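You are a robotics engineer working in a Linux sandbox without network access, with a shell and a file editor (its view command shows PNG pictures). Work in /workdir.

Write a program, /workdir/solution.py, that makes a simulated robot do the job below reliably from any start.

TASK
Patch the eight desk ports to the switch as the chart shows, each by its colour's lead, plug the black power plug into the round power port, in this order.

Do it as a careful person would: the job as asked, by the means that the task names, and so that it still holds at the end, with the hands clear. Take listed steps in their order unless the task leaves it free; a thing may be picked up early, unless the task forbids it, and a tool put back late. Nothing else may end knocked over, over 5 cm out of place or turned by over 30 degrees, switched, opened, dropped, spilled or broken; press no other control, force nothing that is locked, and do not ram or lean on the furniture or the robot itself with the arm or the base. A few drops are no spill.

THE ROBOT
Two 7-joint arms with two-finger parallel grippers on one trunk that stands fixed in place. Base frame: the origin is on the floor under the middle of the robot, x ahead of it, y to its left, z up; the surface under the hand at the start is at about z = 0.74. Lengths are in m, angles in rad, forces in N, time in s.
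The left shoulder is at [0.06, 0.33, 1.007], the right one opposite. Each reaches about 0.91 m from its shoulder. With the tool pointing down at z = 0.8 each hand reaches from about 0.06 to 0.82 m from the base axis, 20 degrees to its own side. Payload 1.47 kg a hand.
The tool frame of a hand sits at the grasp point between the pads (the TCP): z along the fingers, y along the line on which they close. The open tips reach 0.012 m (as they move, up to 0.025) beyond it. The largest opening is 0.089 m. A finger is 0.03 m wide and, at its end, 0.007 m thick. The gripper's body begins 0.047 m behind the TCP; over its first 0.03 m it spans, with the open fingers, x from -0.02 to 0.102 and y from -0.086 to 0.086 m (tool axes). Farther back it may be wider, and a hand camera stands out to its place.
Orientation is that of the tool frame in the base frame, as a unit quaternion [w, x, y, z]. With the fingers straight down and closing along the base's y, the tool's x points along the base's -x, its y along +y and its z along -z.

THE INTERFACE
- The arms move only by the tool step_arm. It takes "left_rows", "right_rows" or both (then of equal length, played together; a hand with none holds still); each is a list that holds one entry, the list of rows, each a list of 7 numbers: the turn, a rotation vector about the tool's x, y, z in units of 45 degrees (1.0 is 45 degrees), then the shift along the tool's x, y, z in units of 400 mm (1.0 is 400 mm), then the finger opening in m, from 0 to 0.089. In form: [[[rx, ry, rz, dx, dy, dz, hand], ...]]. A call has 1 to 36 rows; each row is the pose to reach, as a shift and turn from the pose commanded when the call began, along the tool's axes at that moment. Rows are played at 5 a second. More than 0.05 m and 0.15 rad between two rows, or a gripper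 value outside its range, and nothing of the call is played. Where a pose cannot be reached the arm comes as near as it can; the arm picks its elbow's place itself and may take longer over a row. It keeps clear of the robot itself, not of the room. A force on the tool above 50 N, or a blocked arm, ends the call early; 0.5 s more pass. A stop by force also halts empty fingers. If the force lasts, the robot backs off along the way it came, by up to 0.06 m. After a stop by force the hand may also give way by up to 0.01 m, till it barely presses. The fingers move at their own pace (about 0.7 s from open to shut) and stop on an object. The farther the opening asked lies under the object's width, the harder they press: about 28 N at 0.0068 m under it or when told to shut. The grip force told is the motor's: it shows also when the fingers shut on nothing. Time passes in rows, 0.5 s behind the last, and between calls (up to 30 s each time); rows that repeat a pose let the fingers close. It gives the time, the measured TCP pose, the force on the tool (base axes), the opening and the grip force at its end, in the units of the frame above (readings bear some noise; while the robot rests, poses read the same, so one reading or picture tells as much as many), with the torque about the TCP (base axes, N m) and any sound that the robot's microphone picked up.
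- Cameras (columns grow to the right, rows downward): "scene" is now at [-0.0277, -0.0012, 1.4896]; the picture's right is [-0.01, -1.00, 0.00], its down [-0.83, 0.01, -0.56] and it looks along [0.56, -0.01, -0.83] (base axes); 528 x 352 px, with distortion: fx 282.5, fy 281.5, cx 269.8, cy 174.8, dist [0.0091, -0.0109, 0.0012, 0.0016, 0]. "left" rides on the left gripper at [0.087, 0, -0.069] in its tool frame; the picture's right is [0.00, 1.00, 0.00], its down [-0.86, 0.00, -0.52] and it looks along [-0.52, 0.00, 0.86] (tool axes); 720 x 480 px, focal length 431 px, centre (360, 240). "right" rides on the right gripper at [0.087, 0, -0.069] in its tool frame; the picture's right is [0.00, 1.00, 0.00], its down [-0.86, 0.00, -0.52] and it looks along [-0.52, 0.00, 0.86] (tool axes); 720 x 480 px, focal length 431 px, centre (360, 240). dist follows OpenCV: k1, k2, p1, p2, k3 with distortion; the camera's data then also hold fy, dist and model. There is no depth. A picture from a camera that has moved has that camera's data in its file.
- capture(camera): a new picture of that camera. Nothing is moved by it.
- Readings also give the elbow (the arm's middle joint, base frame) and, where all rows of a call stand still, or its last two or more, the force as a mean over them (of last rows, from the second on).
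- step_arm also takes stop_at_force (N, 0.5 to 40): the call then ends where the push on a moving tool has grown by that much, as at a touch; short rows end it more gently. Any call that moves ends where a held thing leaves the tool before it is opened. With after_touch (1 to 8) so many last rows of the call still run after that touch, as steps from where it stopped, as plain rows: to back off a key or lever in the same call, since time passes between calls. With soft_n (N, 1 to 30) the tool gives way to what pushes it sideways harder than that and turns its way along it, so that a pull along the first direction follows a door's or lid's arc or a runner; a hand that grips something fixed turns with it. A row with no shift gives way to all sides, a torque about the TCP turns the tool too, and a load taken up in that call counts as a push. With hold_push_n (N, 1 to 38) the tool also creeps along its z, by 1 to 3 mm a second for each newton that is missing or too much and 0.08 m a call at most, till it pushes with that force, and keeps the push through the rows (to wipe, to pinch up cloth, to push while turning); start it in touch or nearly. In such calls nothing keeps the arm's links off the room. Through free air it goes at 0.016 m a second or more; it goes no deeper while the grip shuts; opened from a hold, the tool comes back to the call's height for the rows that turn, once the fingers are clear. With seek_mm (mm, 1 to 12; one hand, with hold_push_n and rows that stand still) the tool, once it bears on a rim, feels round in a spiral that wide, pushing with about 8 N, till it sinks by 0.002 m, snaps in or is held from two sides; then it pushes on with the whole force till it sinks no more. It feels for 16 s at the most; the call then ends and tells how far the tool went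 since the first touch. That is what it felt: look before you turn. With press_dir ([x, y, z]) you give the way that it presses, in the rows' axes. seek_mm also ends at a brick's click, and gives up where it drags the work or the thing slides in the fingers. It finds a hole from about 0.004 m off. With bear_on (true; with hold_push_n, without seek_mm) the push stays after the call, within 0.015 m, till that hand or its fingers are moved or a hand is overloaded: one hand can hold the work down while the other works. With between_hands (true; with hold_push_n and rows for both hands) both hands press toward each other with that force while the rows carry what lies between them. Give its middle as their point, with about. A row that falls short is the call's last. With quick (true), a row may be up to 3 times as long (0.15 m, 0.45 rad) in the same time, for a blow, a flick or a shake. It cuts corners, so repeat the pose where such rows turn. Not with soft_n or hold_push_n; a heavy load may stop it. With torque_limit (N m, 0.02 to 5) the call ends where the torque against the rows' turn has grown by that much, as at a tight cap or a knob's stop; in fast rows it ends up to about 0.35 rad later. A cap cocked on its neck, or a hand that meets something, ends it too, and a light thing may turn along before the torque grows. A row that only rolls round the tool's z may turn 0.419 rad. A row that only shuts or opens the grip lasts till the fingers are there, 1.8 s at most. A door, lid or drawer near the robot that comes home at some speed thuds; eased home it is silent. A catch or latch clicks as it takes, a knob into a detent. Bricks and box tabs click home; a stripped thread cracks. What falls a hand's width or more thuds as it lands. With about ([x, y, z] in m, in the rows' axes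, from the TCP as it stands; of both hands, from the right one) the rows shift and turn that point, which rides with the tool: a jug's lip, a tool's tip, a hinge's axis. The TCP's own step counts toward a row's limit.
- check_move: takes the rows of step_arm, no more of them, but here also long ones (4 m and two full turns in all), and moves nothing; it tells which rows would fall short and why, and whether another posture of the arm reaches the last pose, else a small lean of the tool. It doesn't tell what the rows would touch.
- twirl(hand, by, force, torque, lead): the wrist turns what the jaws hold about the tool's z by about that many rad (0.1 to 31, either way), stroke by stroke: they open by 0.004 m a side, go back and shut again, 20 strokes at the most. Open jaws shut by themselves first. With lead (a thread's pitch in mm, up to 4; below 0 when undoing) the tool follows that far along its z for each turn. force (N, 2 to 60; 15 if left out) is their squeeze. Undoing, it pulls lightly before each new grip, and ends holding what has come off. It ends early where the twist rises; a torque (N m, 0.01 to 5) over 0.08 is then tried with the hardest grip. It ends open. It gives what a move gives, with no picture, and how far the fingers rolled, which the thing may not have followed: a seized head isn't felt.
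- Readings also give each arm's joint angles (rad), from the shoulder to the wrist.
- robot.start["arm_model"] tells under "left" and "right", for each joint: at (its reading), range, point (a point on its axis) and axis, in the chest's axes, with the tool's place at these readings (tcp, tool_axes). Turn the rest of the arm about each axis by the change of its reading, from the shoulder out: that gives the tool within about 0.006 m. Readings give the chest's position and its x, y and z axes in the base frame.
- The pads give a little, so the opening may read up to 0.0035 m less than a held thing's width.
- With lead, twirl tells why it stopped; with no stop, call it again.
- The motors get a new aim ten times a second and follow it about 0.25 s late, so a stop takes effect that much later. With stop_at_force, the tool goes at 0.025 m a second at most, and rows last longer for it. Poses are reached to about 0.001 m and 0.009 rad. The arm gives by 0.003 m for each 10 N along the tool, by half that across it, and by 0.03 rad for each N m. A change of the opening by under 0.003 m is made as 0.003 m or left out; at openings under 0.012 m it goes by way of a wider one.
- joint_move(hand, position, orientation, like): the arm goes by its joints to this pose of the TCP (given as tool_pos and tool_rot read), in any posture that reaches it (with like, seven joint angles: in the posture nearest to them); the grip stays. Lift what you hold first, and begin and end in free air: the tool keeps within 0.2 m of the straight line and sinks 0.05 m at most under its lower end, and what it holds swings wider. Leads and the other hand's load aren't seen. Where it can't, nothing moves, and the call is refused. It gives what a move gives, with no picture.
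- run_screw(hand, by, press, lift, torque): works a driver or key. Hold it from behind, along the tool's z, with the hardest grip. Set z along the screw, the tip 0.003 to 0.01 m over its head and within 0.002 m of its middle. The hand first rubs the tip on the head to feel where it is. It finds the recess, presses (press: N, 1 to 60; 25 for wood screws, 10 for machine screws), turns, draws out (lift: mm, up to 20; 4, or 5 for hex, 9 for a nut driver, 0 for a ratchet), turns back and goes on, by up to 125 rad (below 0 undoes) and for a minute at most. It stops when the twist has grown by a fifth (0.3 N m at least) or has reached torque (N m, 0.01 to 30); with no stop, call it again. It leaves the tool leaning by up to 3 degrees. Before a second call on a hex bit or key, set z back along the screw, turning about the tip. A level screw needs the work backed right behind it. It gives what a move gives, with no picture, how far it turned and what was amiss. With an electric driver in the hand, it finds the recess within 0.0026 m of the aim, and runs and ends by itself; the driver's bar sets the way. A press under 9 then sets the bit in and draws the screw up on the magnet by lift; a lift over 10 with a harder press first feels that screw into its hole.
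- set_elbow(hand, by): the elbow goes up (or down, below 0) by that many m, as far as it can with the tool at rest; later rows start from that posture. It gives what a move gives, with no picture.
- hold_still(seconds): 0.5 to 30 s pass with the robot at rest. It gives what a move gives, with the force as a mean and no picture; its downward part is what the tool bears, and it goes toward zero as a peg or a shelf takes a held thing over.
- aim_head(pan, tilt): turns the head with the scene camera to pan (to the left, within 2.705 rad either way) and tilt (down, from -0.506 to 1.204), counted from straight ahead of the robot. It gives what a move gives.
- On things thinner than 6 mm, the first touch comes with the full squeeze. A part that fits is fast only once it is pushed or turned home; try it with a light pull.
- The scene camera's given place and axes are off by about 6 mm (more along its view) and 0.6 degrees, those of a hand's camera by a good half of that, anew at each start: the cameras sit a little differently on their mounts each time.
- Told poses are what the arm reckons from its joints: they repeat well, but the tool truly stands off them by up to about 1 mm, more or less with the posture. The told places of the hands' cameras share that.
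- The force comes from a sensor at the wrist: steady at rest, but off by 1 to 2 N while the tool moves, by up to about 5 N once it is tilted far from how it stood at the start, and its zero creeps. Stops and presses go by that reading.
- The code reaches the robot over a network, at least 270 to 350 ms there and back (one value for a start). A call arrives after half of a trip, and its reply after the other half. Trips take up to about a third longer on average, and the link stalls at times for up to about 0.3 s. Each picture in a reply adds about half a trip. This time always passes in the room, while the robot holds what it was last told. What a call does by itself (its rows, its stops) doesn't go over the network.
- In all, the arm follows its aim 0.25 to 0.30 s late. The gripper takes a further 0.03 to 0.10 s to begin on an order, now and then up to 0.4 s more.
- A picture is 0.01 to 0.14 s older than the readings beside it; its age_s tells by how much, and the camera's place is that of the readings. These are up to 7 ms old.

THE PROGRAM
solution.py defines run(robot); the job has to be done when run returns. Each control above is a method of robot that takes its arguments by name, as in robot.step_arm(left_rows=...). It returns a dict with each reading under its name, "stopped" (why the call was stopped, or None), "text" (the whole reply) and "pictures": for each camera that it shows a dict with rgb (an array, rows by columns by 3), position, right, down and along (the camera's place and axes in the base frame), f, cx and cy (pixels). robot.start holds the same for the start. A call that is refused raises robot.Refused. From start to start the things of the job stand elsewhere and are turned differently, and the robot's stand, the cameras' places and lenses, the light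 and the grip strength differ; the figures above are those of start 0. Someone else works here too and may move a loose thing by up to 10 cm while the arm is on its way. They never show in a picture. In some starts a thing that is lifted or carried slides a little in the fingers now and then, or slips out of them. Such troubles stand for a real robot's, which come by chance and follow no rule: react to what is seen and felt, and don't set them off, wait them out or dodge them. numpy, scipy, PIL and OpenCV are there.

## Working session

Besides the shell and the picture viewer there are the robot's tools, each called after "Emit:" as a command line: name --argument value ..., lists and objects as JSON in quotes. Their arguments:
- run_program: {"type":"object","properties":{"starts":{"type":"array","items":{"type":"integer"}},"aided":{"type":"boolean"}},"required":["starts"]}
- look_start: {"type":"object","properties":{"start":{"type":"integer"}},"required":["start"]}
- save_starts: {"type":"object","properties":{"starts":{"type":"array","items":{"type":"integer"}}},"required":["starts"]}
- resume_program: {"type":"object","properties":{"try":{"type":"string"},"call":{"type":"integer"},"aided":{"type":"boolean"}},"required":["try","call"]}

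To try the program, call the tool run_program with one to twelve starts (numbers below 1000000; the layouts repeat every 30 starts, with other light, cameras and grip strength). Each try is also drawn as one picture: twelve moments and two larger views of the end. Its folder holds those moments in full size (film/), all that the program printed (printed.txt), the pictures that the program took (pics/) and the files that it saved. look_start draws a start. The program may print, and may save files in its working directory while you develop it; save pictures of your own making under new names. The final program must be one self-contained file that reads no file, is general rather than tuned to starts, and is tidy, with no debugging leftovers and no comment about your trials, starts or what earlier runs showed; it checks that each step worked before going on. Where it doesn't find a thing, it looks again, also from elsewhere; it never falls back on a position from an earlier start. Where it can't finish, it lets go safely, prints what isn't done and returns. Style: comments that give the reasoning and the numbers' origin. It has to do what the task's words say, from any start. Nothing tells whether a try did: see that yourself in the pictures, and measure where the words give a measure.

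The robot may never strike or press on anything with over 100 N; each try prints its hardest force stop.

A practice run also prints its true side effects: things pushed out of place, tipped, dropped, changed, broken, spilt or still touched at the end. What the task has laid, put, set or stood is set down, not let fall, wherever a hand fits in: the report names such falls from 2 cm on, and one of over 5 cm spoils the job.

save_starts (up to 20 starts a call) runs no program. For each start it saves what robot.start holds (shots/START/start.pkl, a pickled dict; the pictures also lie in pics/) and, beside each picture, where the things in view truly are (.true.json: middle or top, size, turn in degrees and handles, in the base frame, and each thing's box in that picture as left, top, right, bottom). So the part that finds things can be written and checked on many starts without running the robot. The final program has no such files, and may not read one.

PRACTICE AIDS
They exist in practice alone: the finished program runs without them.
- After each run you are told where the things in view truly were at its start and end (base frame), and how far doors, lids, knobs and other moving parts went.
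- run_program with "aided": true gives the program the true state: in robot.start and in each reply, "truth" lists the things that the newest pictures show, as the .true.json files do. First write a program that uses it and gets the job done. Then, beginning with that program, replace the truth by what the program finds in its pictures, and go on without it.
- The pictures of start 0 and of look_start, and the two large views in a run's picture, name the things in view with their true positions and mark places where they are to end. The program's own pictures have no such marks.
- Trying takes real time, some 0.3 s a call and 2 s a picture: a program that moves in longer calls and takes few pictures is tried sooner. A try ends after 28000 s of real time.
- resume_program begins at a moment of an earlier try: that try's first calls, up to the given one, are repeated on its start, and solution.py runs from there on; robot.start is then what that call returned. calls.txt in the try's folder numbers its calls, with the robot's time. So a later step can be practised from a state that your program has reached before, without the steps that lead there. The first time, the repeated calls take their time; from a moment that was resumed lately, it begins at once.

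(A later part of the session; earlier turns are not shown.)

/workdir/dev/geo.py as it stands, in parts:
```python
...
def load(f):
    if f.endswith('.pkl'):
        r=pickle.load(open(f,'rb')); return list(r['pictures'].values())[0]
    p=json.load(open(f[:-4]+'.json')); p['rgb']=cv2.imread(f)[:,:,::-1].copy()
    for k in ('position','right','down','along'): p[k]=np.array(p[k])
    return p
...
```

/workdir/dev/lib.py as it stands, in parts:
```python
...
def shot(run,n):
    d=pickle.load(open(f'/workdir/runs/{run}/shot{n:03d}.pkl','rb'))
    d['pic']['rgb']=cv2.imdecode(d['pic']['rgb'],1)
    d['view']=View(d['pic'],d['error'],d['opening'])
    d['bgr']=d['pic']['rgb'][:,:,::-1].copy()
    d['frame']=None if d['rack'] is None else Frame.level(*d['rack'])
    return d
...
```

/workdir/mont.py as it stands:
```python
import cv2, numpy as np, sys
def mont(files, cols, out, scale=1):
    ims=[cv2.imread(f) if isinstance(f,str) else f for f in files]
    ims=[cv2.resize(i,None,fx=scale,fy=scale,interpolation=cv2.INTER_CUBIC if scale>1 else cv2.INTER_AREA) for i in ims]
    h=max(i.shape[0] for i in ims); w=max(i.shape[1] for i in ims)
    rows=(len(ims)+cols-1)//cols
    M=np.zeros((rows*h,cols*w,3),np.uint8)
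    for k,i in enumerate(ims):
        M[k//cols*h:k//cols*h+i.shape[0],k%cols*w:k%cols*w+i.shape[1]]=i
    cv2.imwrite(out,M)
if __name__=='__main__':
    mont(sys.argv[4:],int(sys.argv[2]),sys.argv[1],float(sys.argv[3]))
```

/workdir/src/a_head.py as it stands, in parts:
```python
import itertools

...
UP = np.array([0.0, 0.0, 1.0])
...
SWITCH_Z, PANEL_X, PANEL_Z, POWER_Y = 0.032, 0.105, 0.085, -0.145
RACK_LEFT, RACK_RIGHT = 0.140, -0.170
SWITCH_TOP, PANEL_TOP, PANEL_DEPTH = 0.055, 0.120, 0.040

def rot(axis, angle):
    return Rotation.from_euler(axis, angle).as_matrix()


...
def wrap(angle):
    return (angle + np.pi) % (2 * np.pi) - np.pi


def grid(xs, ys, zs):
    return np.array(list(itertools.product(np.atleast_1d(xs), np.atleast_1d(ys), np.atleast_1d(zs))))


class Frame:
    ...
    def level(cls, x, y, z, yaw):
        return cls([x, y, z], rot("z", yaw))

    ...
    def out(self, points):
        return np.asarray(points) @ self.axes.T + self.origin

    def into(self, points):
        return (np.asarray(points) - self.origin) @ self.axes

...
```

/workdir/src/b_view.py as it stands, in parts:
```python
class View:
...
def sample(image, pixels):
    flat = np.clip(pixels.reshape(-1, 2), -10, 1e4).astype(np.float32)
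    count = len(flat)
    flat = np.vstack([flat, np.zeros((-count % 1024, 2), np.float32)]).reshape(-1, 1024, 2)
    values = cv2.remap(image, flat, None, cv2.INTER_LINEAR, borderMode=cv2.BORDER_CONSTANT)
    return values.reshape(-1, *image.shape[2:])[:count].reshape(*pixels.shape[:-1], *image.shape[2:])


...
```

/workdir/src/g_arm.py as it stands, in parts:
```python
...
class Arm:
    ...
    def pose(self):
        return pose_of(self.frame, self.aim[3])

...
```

View /workdir/v/a.png

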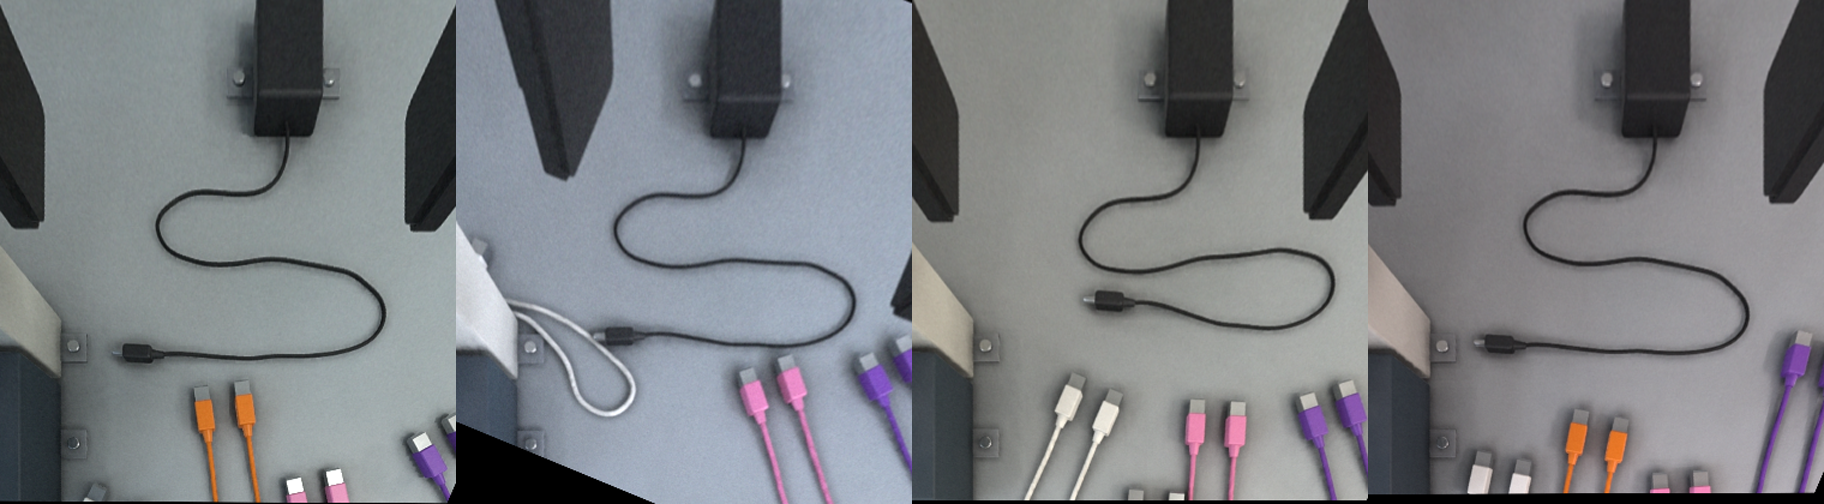

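```bash
cd /workdir && cat > src/e_colour.py <<'E'


TINTS = {"red": (2, 0.73), "orange": (25, 0.81), "yellow": (46, 0.82), "green": (131, 0.60),
         "blue": (224, 0.71), "purple": (275, 0.51), "pink": (330, 0.42)}
COLOURS = [*TINTS, "white"]
LABEL = {name: k + 1 for k, name in enumerate([*COLOURS, "black"])}


def tint_labels(balanced):
    hue, saturation, value = cv2.split(cv2.cvtColor(balanced.astype(np.float32), cv2.COLOR_RGB2HSV))
    hues, full = np.array(list(TINTS.values())).T
    apart = np.abs((np.arange(361)[:, None] - hues + 180) % 360 - 180)
    nearest = apart.argmin(1)[hue.astype(int)]
    tinted = (saturation > 0.55 * full[nearest]) & (saturation * value > 0.2) & (apart.min(1)[hue.astype(int)] < 22)
    return np.where(tinted, nearest + 1, 0).astype(np.uint8)


def name_swatches(colours, grey):
    hue, saturation, _ = cv2.cvtColor((colours / grey).astype(np.float32)[None], cv2.COLOR_RGB2HSV)[0].T
    seen = saturation * np.exp(1j * np.radians(hue))
    known = np.array([s * np.exp(1j * np.radians(h)) for h, s in TINTS.values()] + [0])
    cost = np.abs(seen[:, None] - known)
    rows, cols = linear_sum_assignment(cost)
    return [COLOURS[k] for k in cols], cost[rows, cols].max()
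E
cat > src/f_plan.py <<'E'


FRONT_EDGE = -0.20
SOLIDS = np.array([[[0.0, RACK_RIGHT, 0], [PANEL_X, RACK_LEFT, SWITCH_TOP]],
                   [[PANEL_X, RACK_RIGHT, 0], [PANEL_X + PANEL_DEPTH, RACK_LEFT, PANEL_TOP]],
                   [[PANEL_X + PANEL_DEPTH, -0.04, 0], [0.45, 0.015, 0.04]],
                   [[0.26, 0.03, 0], [0.45, 0.46, 0.36]],
                   [[0.30, -0.41, 0], [0.45, -0.31, 0.04]]])


@dataclass(frozen=True)
class Shape:
    width: float
    height: float
    nose_width: float
    rear: float = -0.013
    front: float = 0.010
    tip: float = 0.023
    boot: float = -0.023


PATCH_PLUG = Shape(0.014, 0.012, 0.012)
POWER_PLUG = Shape(0.011, 0.011, 0.0055, tip=0.0195, boot=-0.021)


def shape_of(colour):
    return POWER_PLUG if colour == "black" else PATCH_PLUG


@dataclass
class Sighting:
    place: Frame
    score: float


class Plan:
    CELL = 0.001
    CORNER = np.array([-0.24, -0.66])
    SIZE = (540, 1280)

    def __init__(self, view, rack, floor=0.0):
        self.floor, self.level = floor, floor + 0.006
        self.eye = rack.into(view.pose.origin)
        cells = np.array([[0, 0], [0, 100], [100, 0], [100, 100]], float)
        rays = view.pose.into(rack.out(self.points(cells, self.level)))
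        lens = np.array([[view.focal[0], 0, view.centre[0]], [0, view.focal[1], view.centre[1]], [0, 0, 1]])
        homography = lens @ np.array([(rays[2] - rays[0]) / 100, (rays[1] - rays[0]) / 100, rays[0]]).T

        def flatten(image):
            return cv2.warpPerspective(image, homography, self.SIZE[::-1], flags=cv2.INTER_LINEAR | cv2.WARP_INVERSE_MAP)

        rows, cols = np.indices(self.SIZE)
        depth = homography[2, 0] * cols + homography[2, 1] * rows + homography[2, 2]
        seen = ((flatten(view.free) > 0.99) & (depth > 0) & (depth < 0.55)).astype(np.uint8)
        seen[:round((FRONT_EDGE - self.CORNER[0]) / self.CELL)] = 0
        self.table = seen.copy()
        for low, high in SOLIDS:
            self.fill(self.table, self.outline(low - 0.002, high + 0.002), 0)
        if floor:
            top = np.zeros_like(seen)
            self.fill(top, self.outline(SOLIDS[0, 0] + floor * UP, SOLIDS[0, 1]), 1)
            self.seen = (seen & top) > 0
        else:
            self.seen = self.table > 0
        rgb = flatten(cv2.GaussianBlur(view.rgb, (0, 0), 0.7))
        plain = rgb[::4, ::4][self.table[::4, ::4] > 0] if self.table[::4, ::4].any() else view.rgb.reshape(-1, 3)
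        self.grey = np.median(plain, axis=0)
        self.rgb = rgb / self.grey
        self.labels = tint_labels(self.rgb)
        value = self.rgb.mean(2)
        ground = np.where(self.seen & (self.labels == 0), value, np.median(value[self.seen]) if self.seen.any() else 1)
        contrast = value / np.maximum(cv2.medianBlur(np.clip(ground * 100, 0, 255).astype(np.uint8), 51) / 100, 0.05)
        neutral = (self.labels == 0) & (np.ptp(self.rgb, axis=2) < 0.2)
        self.contrast = contrast  # DEBUG
        self.labels[neutral & (contrast > 1.15)] = LABEL["white"]
        self.labels[neutral & (contrast < 0.58)] = LABEL["black"]
        self.labels[~self.seen] = 0

    def points(self, cells, z):
        xy = np.asarray(cells)[..., ::-1] * self.CELL + self.CORNER
        return np.concatenate([xy, np.full_like(xy[..., :1], z)], -1)

    def cells(self, points):
        drop = np.maximum(self.eye[2] - points[..., 2:], 0.02)
        xy = self.eye[:2] + (points[..., :2] - self.eye[:2]) * (self.eye[2] - self.level) / drop
        return ((xy - self.CORNER) / self.CELL)[..., ::-1]

    def outline(self, low, high, place=None):
        corners = grid(*np.array([low, high]).T)
        return self.cells(corners if place is None else place.out(corners))

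    @staticmethod
    def fill(image, cells, value):
        cv2.fillConvexPoly(image, cv2.convexHull(np.round(cells * 16).astype(np.int32)), value, shift=4)

    def plug_parts(self, shape, place, corner, size):
        def draw(x0, x1, width, z0, z1):
            mask = np.zeros((size, size), np.uint8)
            thin = np.array([self.CELL, self.CELL, 0]) / 2
            self.fill(mask, self.outline([x0, -width / 2, z0] + thin, [x1, width / 2, z1] - thin, place) - corner, 1)
            return mask

        axis = shape.height / 2
        body = draw(shape.rear, shape.front, shape.width, 0, shape.height)
        boot = draw(shape.boot, shape.rear, shape.width * 0.4, axis - 0.001, axis + 0.001) & ~body
        cable = draw(shape.boot - 0.01, shape.boot, shape.width * 0.2, axis - 0.001, axis) & ~body
        nose = draw(shape.front, shape.tip, shape.nose_width, axis - shape.nose_width / 3, axis + shape.nose_width / 3) & ~body
        return body, boot, cable, nose

    def template(self, colour, place, corner, size):
        body, boot, cable, nose = self.plug_parts(shape_of(colour), place, corner, size)
        wide = np.ones((7, 7), np.uint8)
        beside = cv2.dilate(body | boot, wide) & ~(body | boot | nose | cv2.dilate(cable, wide))
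        ahead = nose if colour in TINTS else cv2.dilate(nose, wide) & ~(nose | body | beside)
        parts = ((body, 0.65), (boot, 0.2), (cable, 0.15), (beside, -0.7), (ahead, -0.4))
        return sum(mask * np.float32(weight / max(mask.sum(), 1)) for mask, weight in parts)

    def plugs(self, colour):
        own = self.labels == LABEL[colour]
        thick = cv2.morphologyEx(own.astype(np.uint8), cv2.MORPH_OPEN, cv2.getStructuringElement(cv2.MORPH_ELLIPSE, (8, 8)))
        half, play = 42, 14
        padded = cv2.GaussianBlur(np.pad(own.astype(np.float32), half + play), (0, 0), 0.7)
        found = []
        for _ in range(8):
            weight = cv2.blur(thick.astype(np.float32), (15, 15))
            row, col = np.unravel_index(weight.argmax(), weight.shape)
            if weight[row, col] < 0.25:
                break
            window = padded[row:row + 2 * (half + play) + 1, col:col + 2 * (half + play) + 1]
            middle = self.points([col, row], self.floor)

            def best(headings):
                fits = []
                for heading in headings:
                    model = self.template(colour, Frame.level(*middle, heading), [col - half, row - half], 2 * half + 1)
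                    _, score, _, at = cv2.minMaxLoc(cv2.matchTemplate(window, model, cv2.TM_CCORR))
                    fits.append((score, heading, np.array(at) - play))
                return max(fits, key=lambda fit: fit[0])

            score, heading, shift = best(best(np.arange(0, 2 * np.pi, 0.17))[1] + np.arange(-0.12, 0.13, 0.02))
            place = Frame.level(*self.points(np.array([col, row]) + shift, self.floor), heading)
            cv2.circle(thick, (int(col), int(row)), 7, 0, -1)
            if score > 0.55:
                self.fill(thick, self.outline([-0.02, -0.008, 0], [0.024, 0.008, 0.012], place), 0)
                found.append(Sighting(place, score))
        found.sort(key=lambda plug: -plug.score)
        return [plug for k, plug in enumerate(found)
                if all(np.linalg.norm(plug.place.origin - other.place.origin) > 0.012 for other in found[:k])][:2]
E
sed -i 's/^import itertools/import itertools\nfrom dataclasses import dataclass/' src/a_head.py
cat >> dev/lib.py <<'E'
PAL=np.array([[90,90,90],[0,0,255],[0,128,255],[0,255,255],[0,200,0],[255,80,0],[200,0,140],[200,140,255],[255,255,255],[0,0,0]],np.uint8)
def draw(plan,colours=None,labels=False,crop=True):
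    im=np.clip(plan.rgb[:,:,::-1]*140,0,255).astype(np.uint8)
    if labels: im=PAL[plan.labels]
    im=np.ascontiguousarray(im); im[~plan.seen]//=2
    for c in colours if colours is not None else LABEL:
        for p in plan.plugs(c):
            q=plan.cells(p.place.out([[-0.013,-0.009,0.006],[0.01,-0.009,0.006],[0.023,0,0.006],[0.01,0.009,0.006],[-0.013,0.009,0.006]]))
            cv2.polylines(im,[np.round(q*16).astype(np.int32)],True,(255,255,0),1,cv2.LINE_AA,4)
            plan.txt=getattr(plan,'txt',[])+[(q[2],'%s%d'%(c[0],p.score*100))]
    im=im[::-1,::-1].copy()
    for q,t in getattr(plan,'txt',[]): cv2.putText(im,t,(int(im.shape[1]-q[0])-12,int(im.shape[0]-q[1])-3),0,0.35,(0,255,255),1)
    plan.txt=[]
    if crop and plan.seen.any():
        r,c=np.nonzero(plan.seen[::-1,::-1]); im=im[r.min():r.max(),c.min():c.max()]
    return im
E
cat > dev/t7.py <<'E'
exec(open('dev/lib.py').read())
ims=[]
for s in (47,34,20,26):
    d=pickle.load(open(f'runs/010_start{s}/data.pkl','rb'))
    for k in ('ro0','ro2'):
        v=View(d[k][0],opening=0.089)
        t=time.time(); plan=Plan(v,Frame.level(*d['rack'])); t1=time.time()
        ims+=[draw(plan),draw(plan,[],True)]; print(round(t1-t,2),round(time.time()-t1,2))
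mont(ims,4,'v/a.png',0.85)
E
python3 dev/t7.py
```

```text
0.17 0.98
0.15 0.87
0.16 0.35
0.14 0.54
0.14 0.87
0.1 0.86
0.13 0.99
0.14 0.76
```

View /workdir/v/a.png

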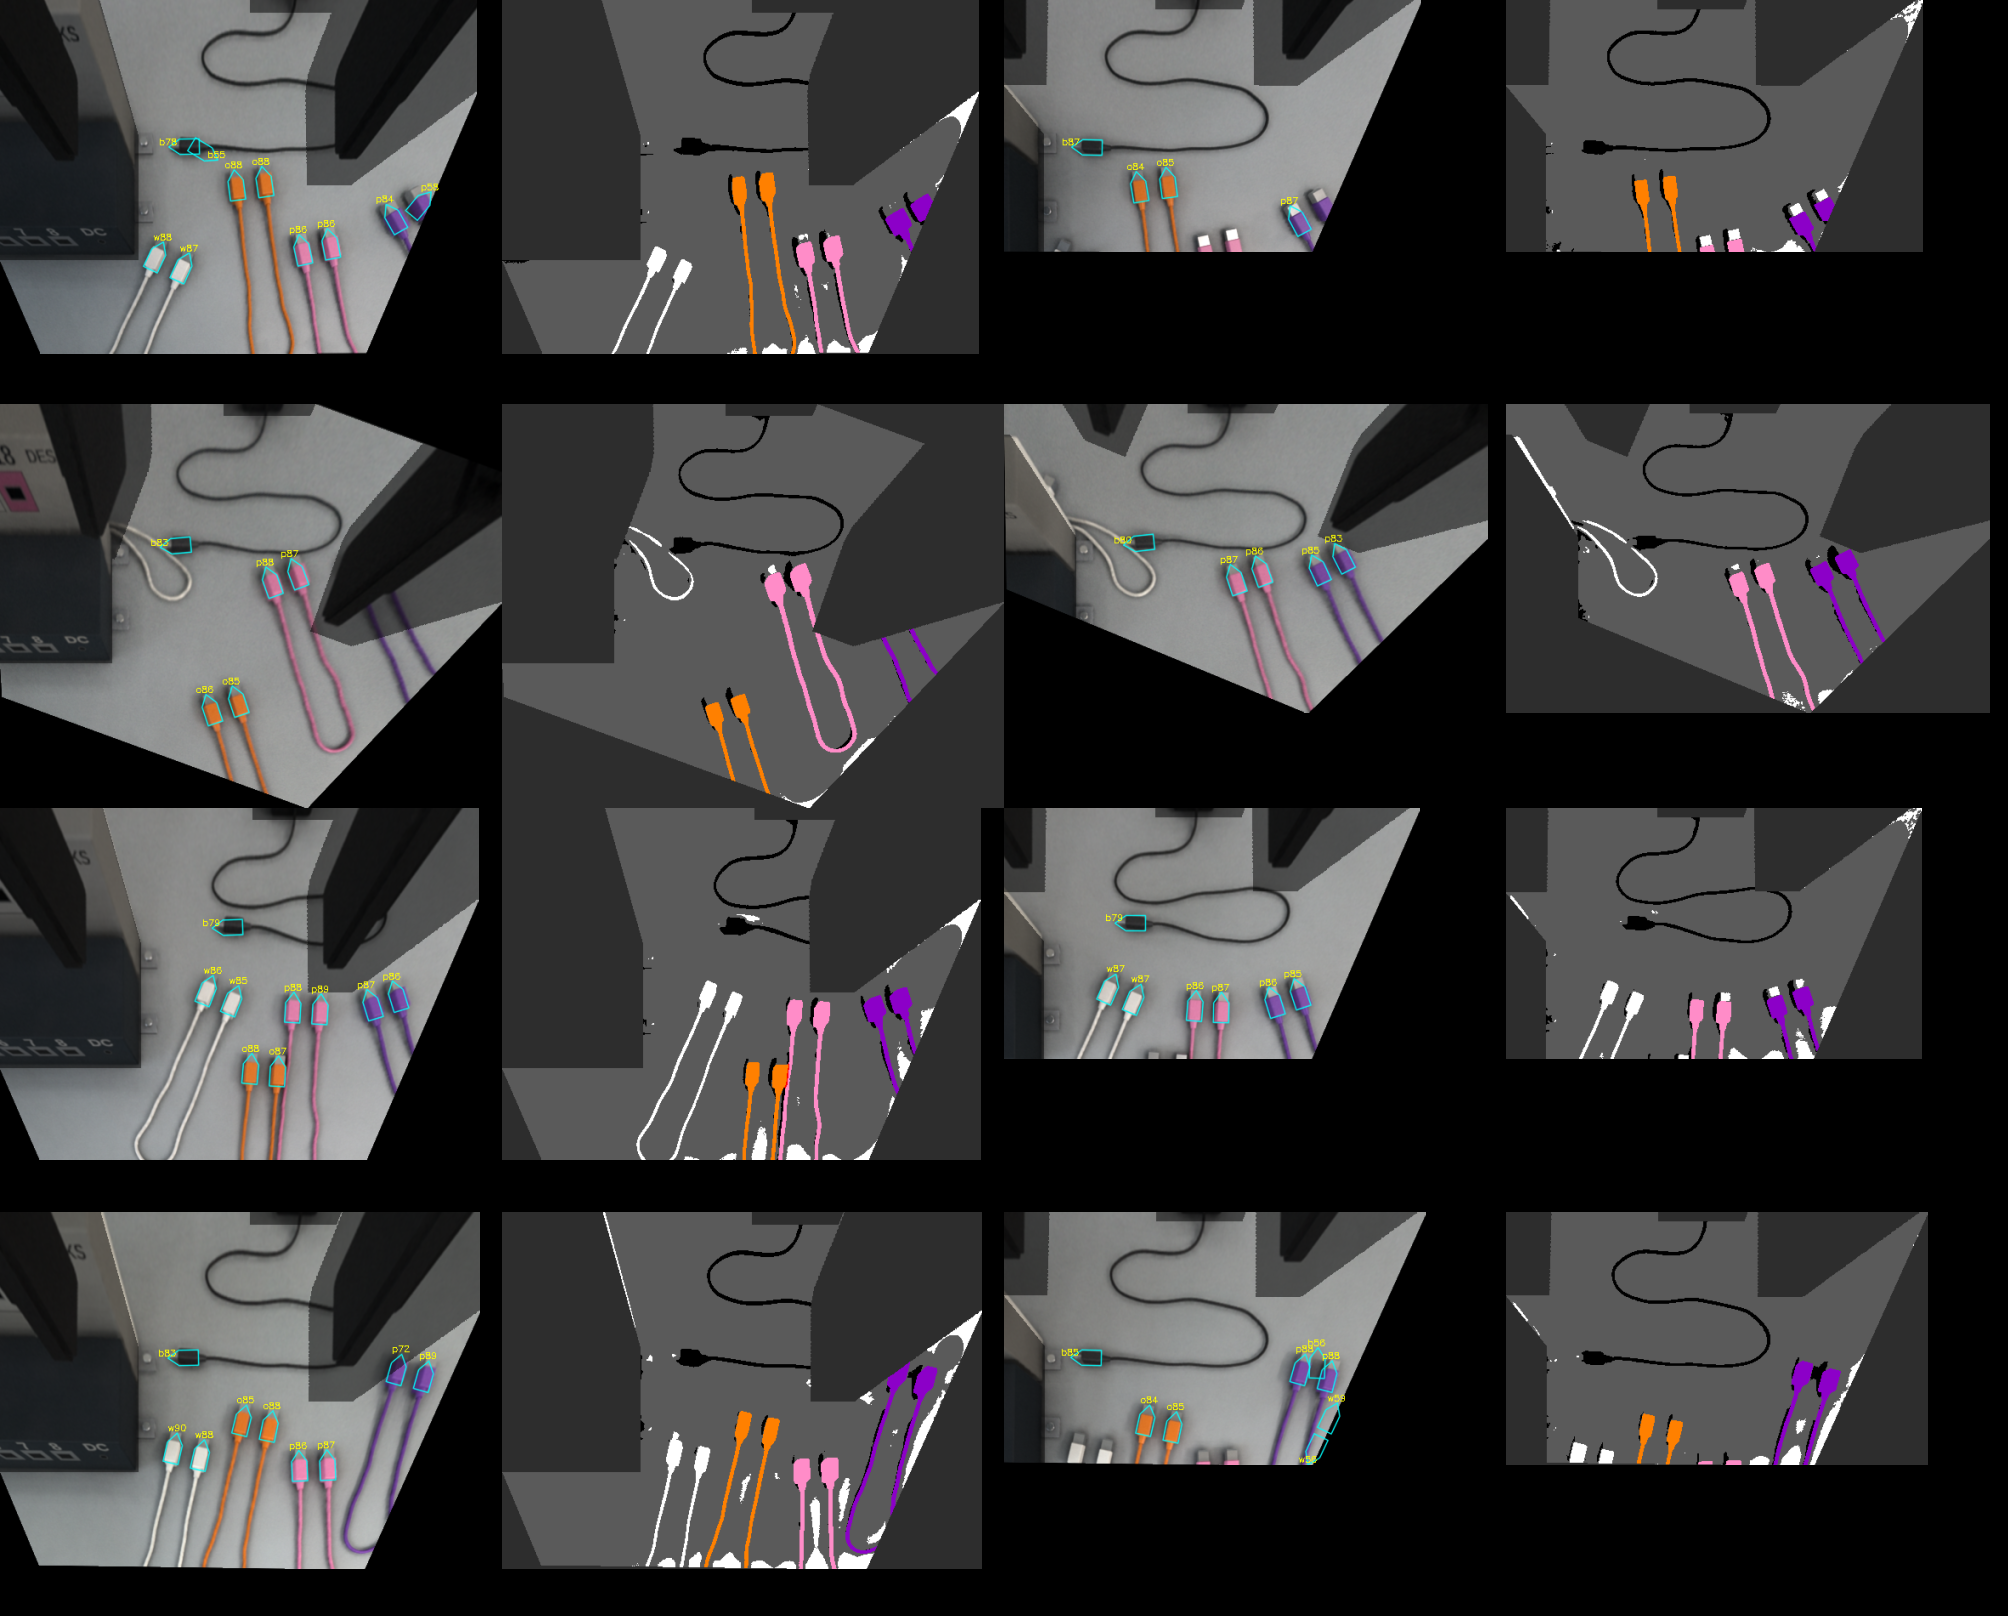

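```bash
cd /workdir && python3 - <<'E'
s=open('src/f_plan.py').read()
s=s.replace('''        ground = np.where(self.seen & (self.labels == 0), value, np.median(value[self.seen]) if self.seen.any() else 1)
''','''        bare = (self.seen & (cv2.dilate(self.labels, np.ones((9, 9), np.uint8)) == 0)).astype(np.float32)
        ground = np.where(bare, value, cv2.blur(value * bare, (61, 61)) / np.maximum(cv2.blur(bare, (61, 61)), 1e-3))
''').replace("contrast > 1.15","contrast > 1.2").replace("contrast < 0.58","contrast < 0.5").replace("low - 0.002, high + 0.002","low - 0.003, high + 0.003")
open('src/f_plan.py','w').write(s)
E
sed -i 's/0.055, 0.120, 0.040/0.055, 0.120, 0.045/' src/a_head.py
cat > dev/t8.py <<'E'
exec(open('dev/lib.py').read())
import re
err=[]
for run in ('012_start30','012_start120','012_start60','012_start90'):
    for f in sorted(glob.glob(f'runs/{run}/shot*.pkl'))[4:]:
        d=shot(run,int(f[-7:-4]))
        if d['opening']<0.08: continue
        plan=Plan(d['view'],d['frame'])
        for c in ('red','yellow','green','blue'):
            T=[t for t in d['truth'] if t['name']==c+' plug']
            for p in plan.plugs(c):
                w=d['frame'].out(p.place.origin)
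                t=min(T,key=lambda t:np.linalg.norm(np.array(t['centre'])[:2]-w[:2]),default=None)
                if t is None: continue
                e=(w-t['centre'])@rot('z',p.place.yaw); dy=wrap(p.place.yaw-np.radians(t['yaw']+90))
                if np.hypot(*e[:2])>0.003 or abs(dy)>0.1: print(f[-24:],c,round(p.score,2),(e*1000).round(1),round(np.degrees(dy)),t['tilt'])
                else: err.append([*e[:2]*1000,np.degrees(dy),p.score,d['pose'][2]<0.9])
err=np.array(err)
for k in (0,1):
    a=err[err[:,4]==k]; print(len(a),a.mean(0),a.std(0),a.min(0))
S=pickle.load(open('dev/starts.pkl','rb')); W=[];ims=[]
for d in S[1::2]:
    plan=Plan(View(d['pic'],opening=0.089),Frame.level(*d['frame']))
    r=[]
    for c in ('white','black','pink','purple'):
        for p in plan.plugs(c):
            q=plan.cells(p.place.out([[-0.002,0,0.008]]))
            r.append('%s%.2f/%.2f'%(c[:2],p.score,sample(plan.contrast.astype(np.float32),q)[0]))
    print(d['name'],*r)
E
python3 dev/t8.py
```

```text
/012_start30/shot004.pkl green 0.63 [-14.2  -1.   -6.1] -1 90
/012_start30/shot007.pkl yellow 0.64 [-10.   -3.3 -32.1] 0 90
/012_start30/shot007.pkl green 0.59 [-17.2  -0.9  -6.1] -1 90
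/012_start30/shot008.pkl red 0.71 [-8.2  0.2 -6.1] 1 90
/012_start30/shot010.pkl yellow 0.59 [ -9.3  -2.5 -32.1] 5 90
/012_start30/shot010.pkl green 0.58 [-17.3  -1.9  -6.1] -1 90
/012_start30/shot013.pkl yellow 0.6 [ -9.3  -2.4 -32.1] 6 90
/012_start30/shot013.pkl green 0.58 [-17.3  -1.9  -6.1] -1 90
/012_start30/shot013.pkl blue 0.56 [ -7.7  -6.7 -32.1] -2 90
/012_start30/shot016.pkl yellow 0.61 [-10.3  -2.3 -32.1] 6 90
/012_start30/shot016.pkl green 0.61 [-14.2  -1.   -6.1] -1 90
/012_start30/shot019.pkl red 0.59 [ -4.2  -8.7 -32.1] -4 91
/012_start30/shot019.pkl yellow 0.62 [-10.3  -2.3 -32.1] 6 90
/012_start30/shot019.pkl green 0.59 [-13.2  -1.   -6.1] -1 90
/012_start30/shot019.pkl blue 0.57 [ -8.5  -5.6 -32.1] 5 90
/012_start30/shot020.pkl green 0.61 [-11.2   0.7  -6.1] 3 90
/012_start30/shot022.pkl red 0.59 [ -4.2  -8.7 -32.1] -4 90
/012_start30/shot022.pkl yellow 0.62 [-10.3  -2.3 -32.1] 6 90
/012_start30/shot022.pkl green 0.64 [-11.2  -0.   -6.1] 1 90
/012_start30/shot022.pkl blue 0.56 [ -9.6  -4.1 -32.1] 7 90
/012_start30/shot025.pkl red 0.6 [ -4.2  -8.7 -32.1] -4 90
/012_start30/shot025.pkl yellow 0.62 [ -8.   -4.3 -32.1] 0 90
/012_start30/shot025.pkl blue 0.56 [ -9.6  -4.1 -32.1] 7 90
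/012_start30/shot028.pkl red 0.61 [ -5.2  -8.8 -32.1] -4 90
/012_start30/shot028.pkl blue 0.57 [ -9.5  -5.5 -32.1] 5 90
012_start120/shot005.pkl red 0.59 [ 5.1 -0.3 -6.3] 24 90
012_start120/shot007.pkl yellow 0.6 [-10.4  -3.7 -32.3] 0 90
012_start120/shot008.pkl red 0.63 [-16.1  -0.9  -6.3] -2 90
012_start120/shot010.pkl yellow 0.63 [-10.4  -2.7 -32.3] 1 90
012_start120/shot013.pkl yellow 0.62 [-10.4  -2.7 -32.3] 1 90
012_start120/shot013.pkl green 0.56 [-14.9   2.   -6.3] 1 90
012_start120/shot016.pkl red 0.58 [ -7.7  -8.8 -32.3] -1 89
012_start120/shot016.pkl yellow 0.59 [-10.4  -2.7 -32.3] 0 90
012_start120/shot019.pkl red 0.57 [ -8.1  -7.5 -32.3] 1 90
012_start120/shot019.pkl blue 0.7 [ 0.6  0.9 -6.3] 8 90
012_start120/shot022.pkl red 0.56 [ -5.7  -8.8 -32.3] -1 90
012_start120/shot022.pkl yellow 0.62 [-10.4  -3.7 -32.3] 0 90
012_start120/shot024.pkl red 0.58 [ -6.7  -9.8 -31.3] -3 93
012_start120/shot024.pkl yellow 0.62 [ -9.4  -3.7 -32.3] 0 90
012_start120/shot026.pkl red 0.59 [ -8.1  -8.5 -31.3] -1 92
012_start120/shot026.pkl yellow 0.59 [-10.4  -3.7 -32.3] 0 90
/012_start60/shot004.pkl green 0.59 [-13.3  -0.8  -6.1] -1 90
/012_start60/shot008.pkl red 0.58 [ 0.  -1.1 -7.1] -6 86
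/012_start60/shot011.pkl yellow 0.56 [ 8.2 -4.1 -6.1] 90 90
/012_start60/shot011.pkl green 0.57 [ -4.9 -23.4 -32.1] -3 90
/012_start60/shot011.pkl blue 0.56 [ 2.8 -3.9 -6.1] 37 90
/012_start60/shot012.pkl green 0.59 [ -5.2  -7.1 -32.1] -1 90
/012_start60/shot013.pkl yellow 0.58 [ 6.3 -4.1 -6.1] 86 90
/012_start60/shot013.pkl green 0.59 [ -5.  -17.1 -32.1] -1 90
/012_start60/shot013.pkl blue 0.58 [ 2.4 -1.6 -6.1] 35 90
/012_start60/shot014.pkl green 0.58 [ -6.2  -7.1 -32.1] -1 90
/012_start60/shot016.pkl green 0.57 [ -6.2  -7.1 -32.1] -1 90
/012_start60/shot018.pkl green 0.57 [ -6.2  -7.1 -32.1] -1 90
/012_start60/shot019.pkl green 0.6 [ -7.1  -6.3 -32.1] -2 90
/012_start60/shot020.pkl green 0.56 [ -7.7  -7.7 -32.1] -5 90
/012_start60/shot021.pkl green 0.6 [ -7.1  -6.3 -32.1] -2 90
/012_start60/shot022.pkl green 0.55 [ -6.2  -7.1 -32.1] -1 90
/012_start90/shot004.pkl green 0.66 [-10.    0.9  -6.1] 1 90
/012_start90/shot007.pkl red 0.88 [ 0.2  0.2 -6.1] 179 90
/012_start90/shot007.pkl red 0.72 [ 0.   0.1 -6.1] 177 90
/012_start90/shot007.pkl green 0.82 [ 3.7  0.6 -9.1] 1 79
/012_start90/shot008.pkl red 0.71 [ 0.   0.1 -6.1] 179 90
/012_start90/shot010.pkl red 0.88 [ 0.3  1.1 -6.1] -180 90
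/012_start90/shot010.pkl red 0.78 [ 0.3  0.1 -6.1] 179 90
/012_start90/shot010.pkl yellow 0.6 [ 8.2  5.3 -6.1] 146 90
/012_start90/shot011.pkl red 0.86 [-1.1 -0.7 -6.1] 178 90
/012_start90/shot011.pkl red 0.78 [-2.6 -0.6 -6.1] 180 90
/012_start90/shot011.pkl yellow 0.64 [-5.7 -0.9 -6.1] -1 90
/012_start90/shot011.pkl yellow 0.6 [-3.7 -0.3 -6.1] 0 90
/012_start90/shot011.pkl green 0.59 [-28.1 -17.5 -32.1] -1 90
/012_start90/shot011.pkl blue 0.71 [-1.1 -3.4 -6.1] -7 90
/012_start90/shot012.pkl red 0.87 [-0.9  0.3 -6.1] 179 90
/012_start90/shot012.pkl red 0.85 [ 0.3  0.1 -6.1] 179 90
/012_start90/shot013.pkl red 0.85 [-1.1 -0.7 -6.1] 178 90
/012_start90/shot013.pkl red 0.84 [-2.6 -1.2 -6.1] -180 90
/012_start90/shot013.pkl yellow 0.61 [-7.7 -2.  -6.1] -2 90
/012_start90/shot013.pkl green 0.55 [-30.2 -18.8 -32.1] 2 90
/012_start90/shot014.pkl red 0.87 [ 0.1  0.1 -6.1] 179 90
/012_start90/shot014.pkl red 0.85 [ 0.4 -0.9 -6.1] 178 90
/012_start90/shot015.pkl red 0.88 [ 0.1  0.1 -6.1] 179 90
/012_start90/shot015.pkl red 0.78 [ 0.3  0.1 -6.1] -180 90
/012_start90/shot015.pkl yellow 0.61 [ 0.5 -5.5 -6.1] -65 90
/012_start90/shot015.pkl yellow 0.58 [ 5.9  5.7 -6.1] 120 90
/012_start90/shot017.pkl red 0.85 [ 1.5  0.4 -7.1] -164 90
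/012_start90/shot017.pkl red 0.78 [ 1.2  1.2 -7.1] -120 88
/012_start90/shot018.pkl red 0.74 [ 1.2  1.3 -7.1] -122 88
/012_start90/shot020.pkl red 0.85 [ 0.7  0.8 -7.1] -112 90
/012_start90/shot020.pkl red 0.78 [ 1.2  1.2 -7.1] 178 90
/012_start90/shot021.pkl red 0.86 [ 2.1  1.1 -7.1] -112 90
/012_start90/shot021.pkl red 0.76 [ 1.3  0.3 -7.1] 175 90
/012_start90/shot022.pkl red 0.86 [ 1.5  0.3 -7.1] -90 90
/012_start90/shot022.pkl red 0.79 [ 0.1  2.1 -7.1] 164 90
/012_start90/shot023.pkl red 0.86 [ 0.7  0.8 -7.1] -90 90
/012_start90/shot023.pkl red 0.75 [ 0.2  3.1 -7.1] 167 90
/012_start90/shot024.pkl red 0.84 [ 0.1  0.  -7.1] -90 90
/012_start90/shot024.pkl red 0.77 [ 0.2  2.1 -7.1] 159 90
/012_start90/shot024.pkl yellow 0.69 [ 0.3  2.  -6.1] 6 90
173 [-0.1598  0.5157  0.1595  0.7999  0.    ] [0.6787 0.6804 1.3323 0.1021 0.    ] [-2.2679 -1.1219 -4.2918  0.5503  0.    ]
73 [-0.3609  0.3851  0.185   0.8348  1.    ] [0.9128 0.5041 1.1288 0.0781 0.    ] [-2.6926 -0.9879 -2.058   0.5983  1.    ]
s0r wh0.88/1.93 wh0.86/1.73 bl0.80/0.38 pi0.86/1.23 pi0.86/1.24 pu0.78/0.86 pu0.60/0.75
s1r wh0.88/1.78 wh0.85/1.60 pi0.89/1.36 pi0.87/1.33
s2r wh0.88/1.85 wh0.86/1.65 pi0.87/1.27 pi0.86/1.22 pu0.87/0.90 pu0.87/0.85
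s3r wh0.85/1.75 wh0.85/1.90 pi0.90/1.29 pi0.87/1.24 pu0.88/0.90 pu0.86/0.85
s4r bl0.82/0.39 pi0.88/1.31 pi0.87/1.32 pu0.88/0.89 pu0.87/0.86
s5r wh0.88/1.72 wh0.87/1.68 pi0.89/1.28 pi0.88/1.19
s6r wh0.87/1.79 wh0.86/1.78 bl0.83/0.43 pi0.86/1.25 pi0.85/1.31 pu0.87/0.84 pu0.87/0.88
s7r wh0.89/1.77 wh0.88/1.75 bl0.82/0.42 pi0.88/1.29 pi0.85/1.21 pu0.87/0.89 pu0.78/0.88
s8r wh0.85/1.71 wh0.85/1.72 bl0.83/0.40 pi0.90/1.23 pi0.88/1.25 pu0.89/0.90 pu0.88/0.85
s9r wh0.84/1.75 wh0.81/1.64 bl0.79/0.41 pi0.88/1.22 pi0.88/1.32
s10r wh0.86/1.95 wh0.84/1.74 pi0.88/1.27 pi0.88/1.27
s11r pi0.89/1.28 pi0.89/1.31 pu0.89/0.89 pu0.88/0.92
s12r wh0.85/1.79 wh0.84/1.74 bl0.74/0.42 pi0.77/1.20 pi0.69/1.27 pu0.86/0.88 pu0.84/0.80
s13r wh0.87/1.83 wh0.86/1.81 pi0.88/1.23 pi0.87/1.28 pu0.87/0.84 pu0.86/0.83
s14r wh0.86/1.64 wh0.78/1.58 bl0.77/0.38 pi0.87/1.20 pi0.86/1.32 pu0.79/0.93
s15r wh0.89/1.98 wh0.88/1.93 bl0.80/0.43 pi0.85/1.29 pi0.84/1.28 pu0.89/0.93 pu0.89/0.87
s16r wh0.88/1.75 wh0.79/1.58 bl0.69/0.46 pi0.89/1.24 pi0.89/1.20 pu0.87/0.96 pu0.78/0.93
s17r wh0.88/1.79 wh0.86/1.78 bl0.83/0.40 pi0.84/1.41 pi0.84/1.39 pu0.86/0.92 pu0.85/0.87
s18r wh0.87/1.81 wh0.82/1.64 bl0.68/0.44 pi0.88/1.21 pi0.88/1.27 pu0.88/0.91 pu0.87/0.85
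s19r wh0.90/1.91 wh0.87/1.69 bl0.83/0.41 pi0.87/1.28 pi0.86/1.28 pu0.87/0.87 pu0.86/0.85
s20r wh0.85/1.72 wh0.82/1.61 pi0.89/1.32 pi0.75/1.26 pu0.70/0.80 pu0.61/0.87
s21r wh0.88/1.89 wh0.84/1.75 bl0.84/0.45 pi0.90/1.33 pi0.90/1.28 pu0.89/0.89 pu0.88/0.89
s22r wh0.89/1.79 wh0.83/1.64 bl0.58/0.45 pi0.90/1.23 pi0.90/1.29 pu0.86/0.90 pu0.86/0.86
s23r wh0.86/1.68 wh0.85/1.67 pi0.84/1.33
s24r wh0.88/1.88 wh0.88/1.77 pi0.85/1.26 pi0.84/1.25 pu0.88/0.91 pu0.85/0.87
s25r wh0.86/1.73 wh0.85/1.74 bl0.77/0.37 pi0.88/1.36
s26r wh0.88/1.73 wh0.87/2.00 bl0.80/0.38 pi0.84/1.27 pi0.83/1.38 pu0.88/0.95 pu0.71/0.89
s27r wh0.88/1.82 wh0.87/1.64 bl0.80/0.42 pi0.82/1.25 pi0.64/1.25 pu0.88/0.88 pu0.87/0.94
s28r wh0.79/1.62 wh0.75/1.52 pu0.88/0.88 pu0.85/0.83
s29r wh0.84/1.67 wh0.84/1.69 bl0.72/0.49 pi0.91/1.25 pi0.90/1.29 pu0.88/0.87 pu0.86/0.84
```

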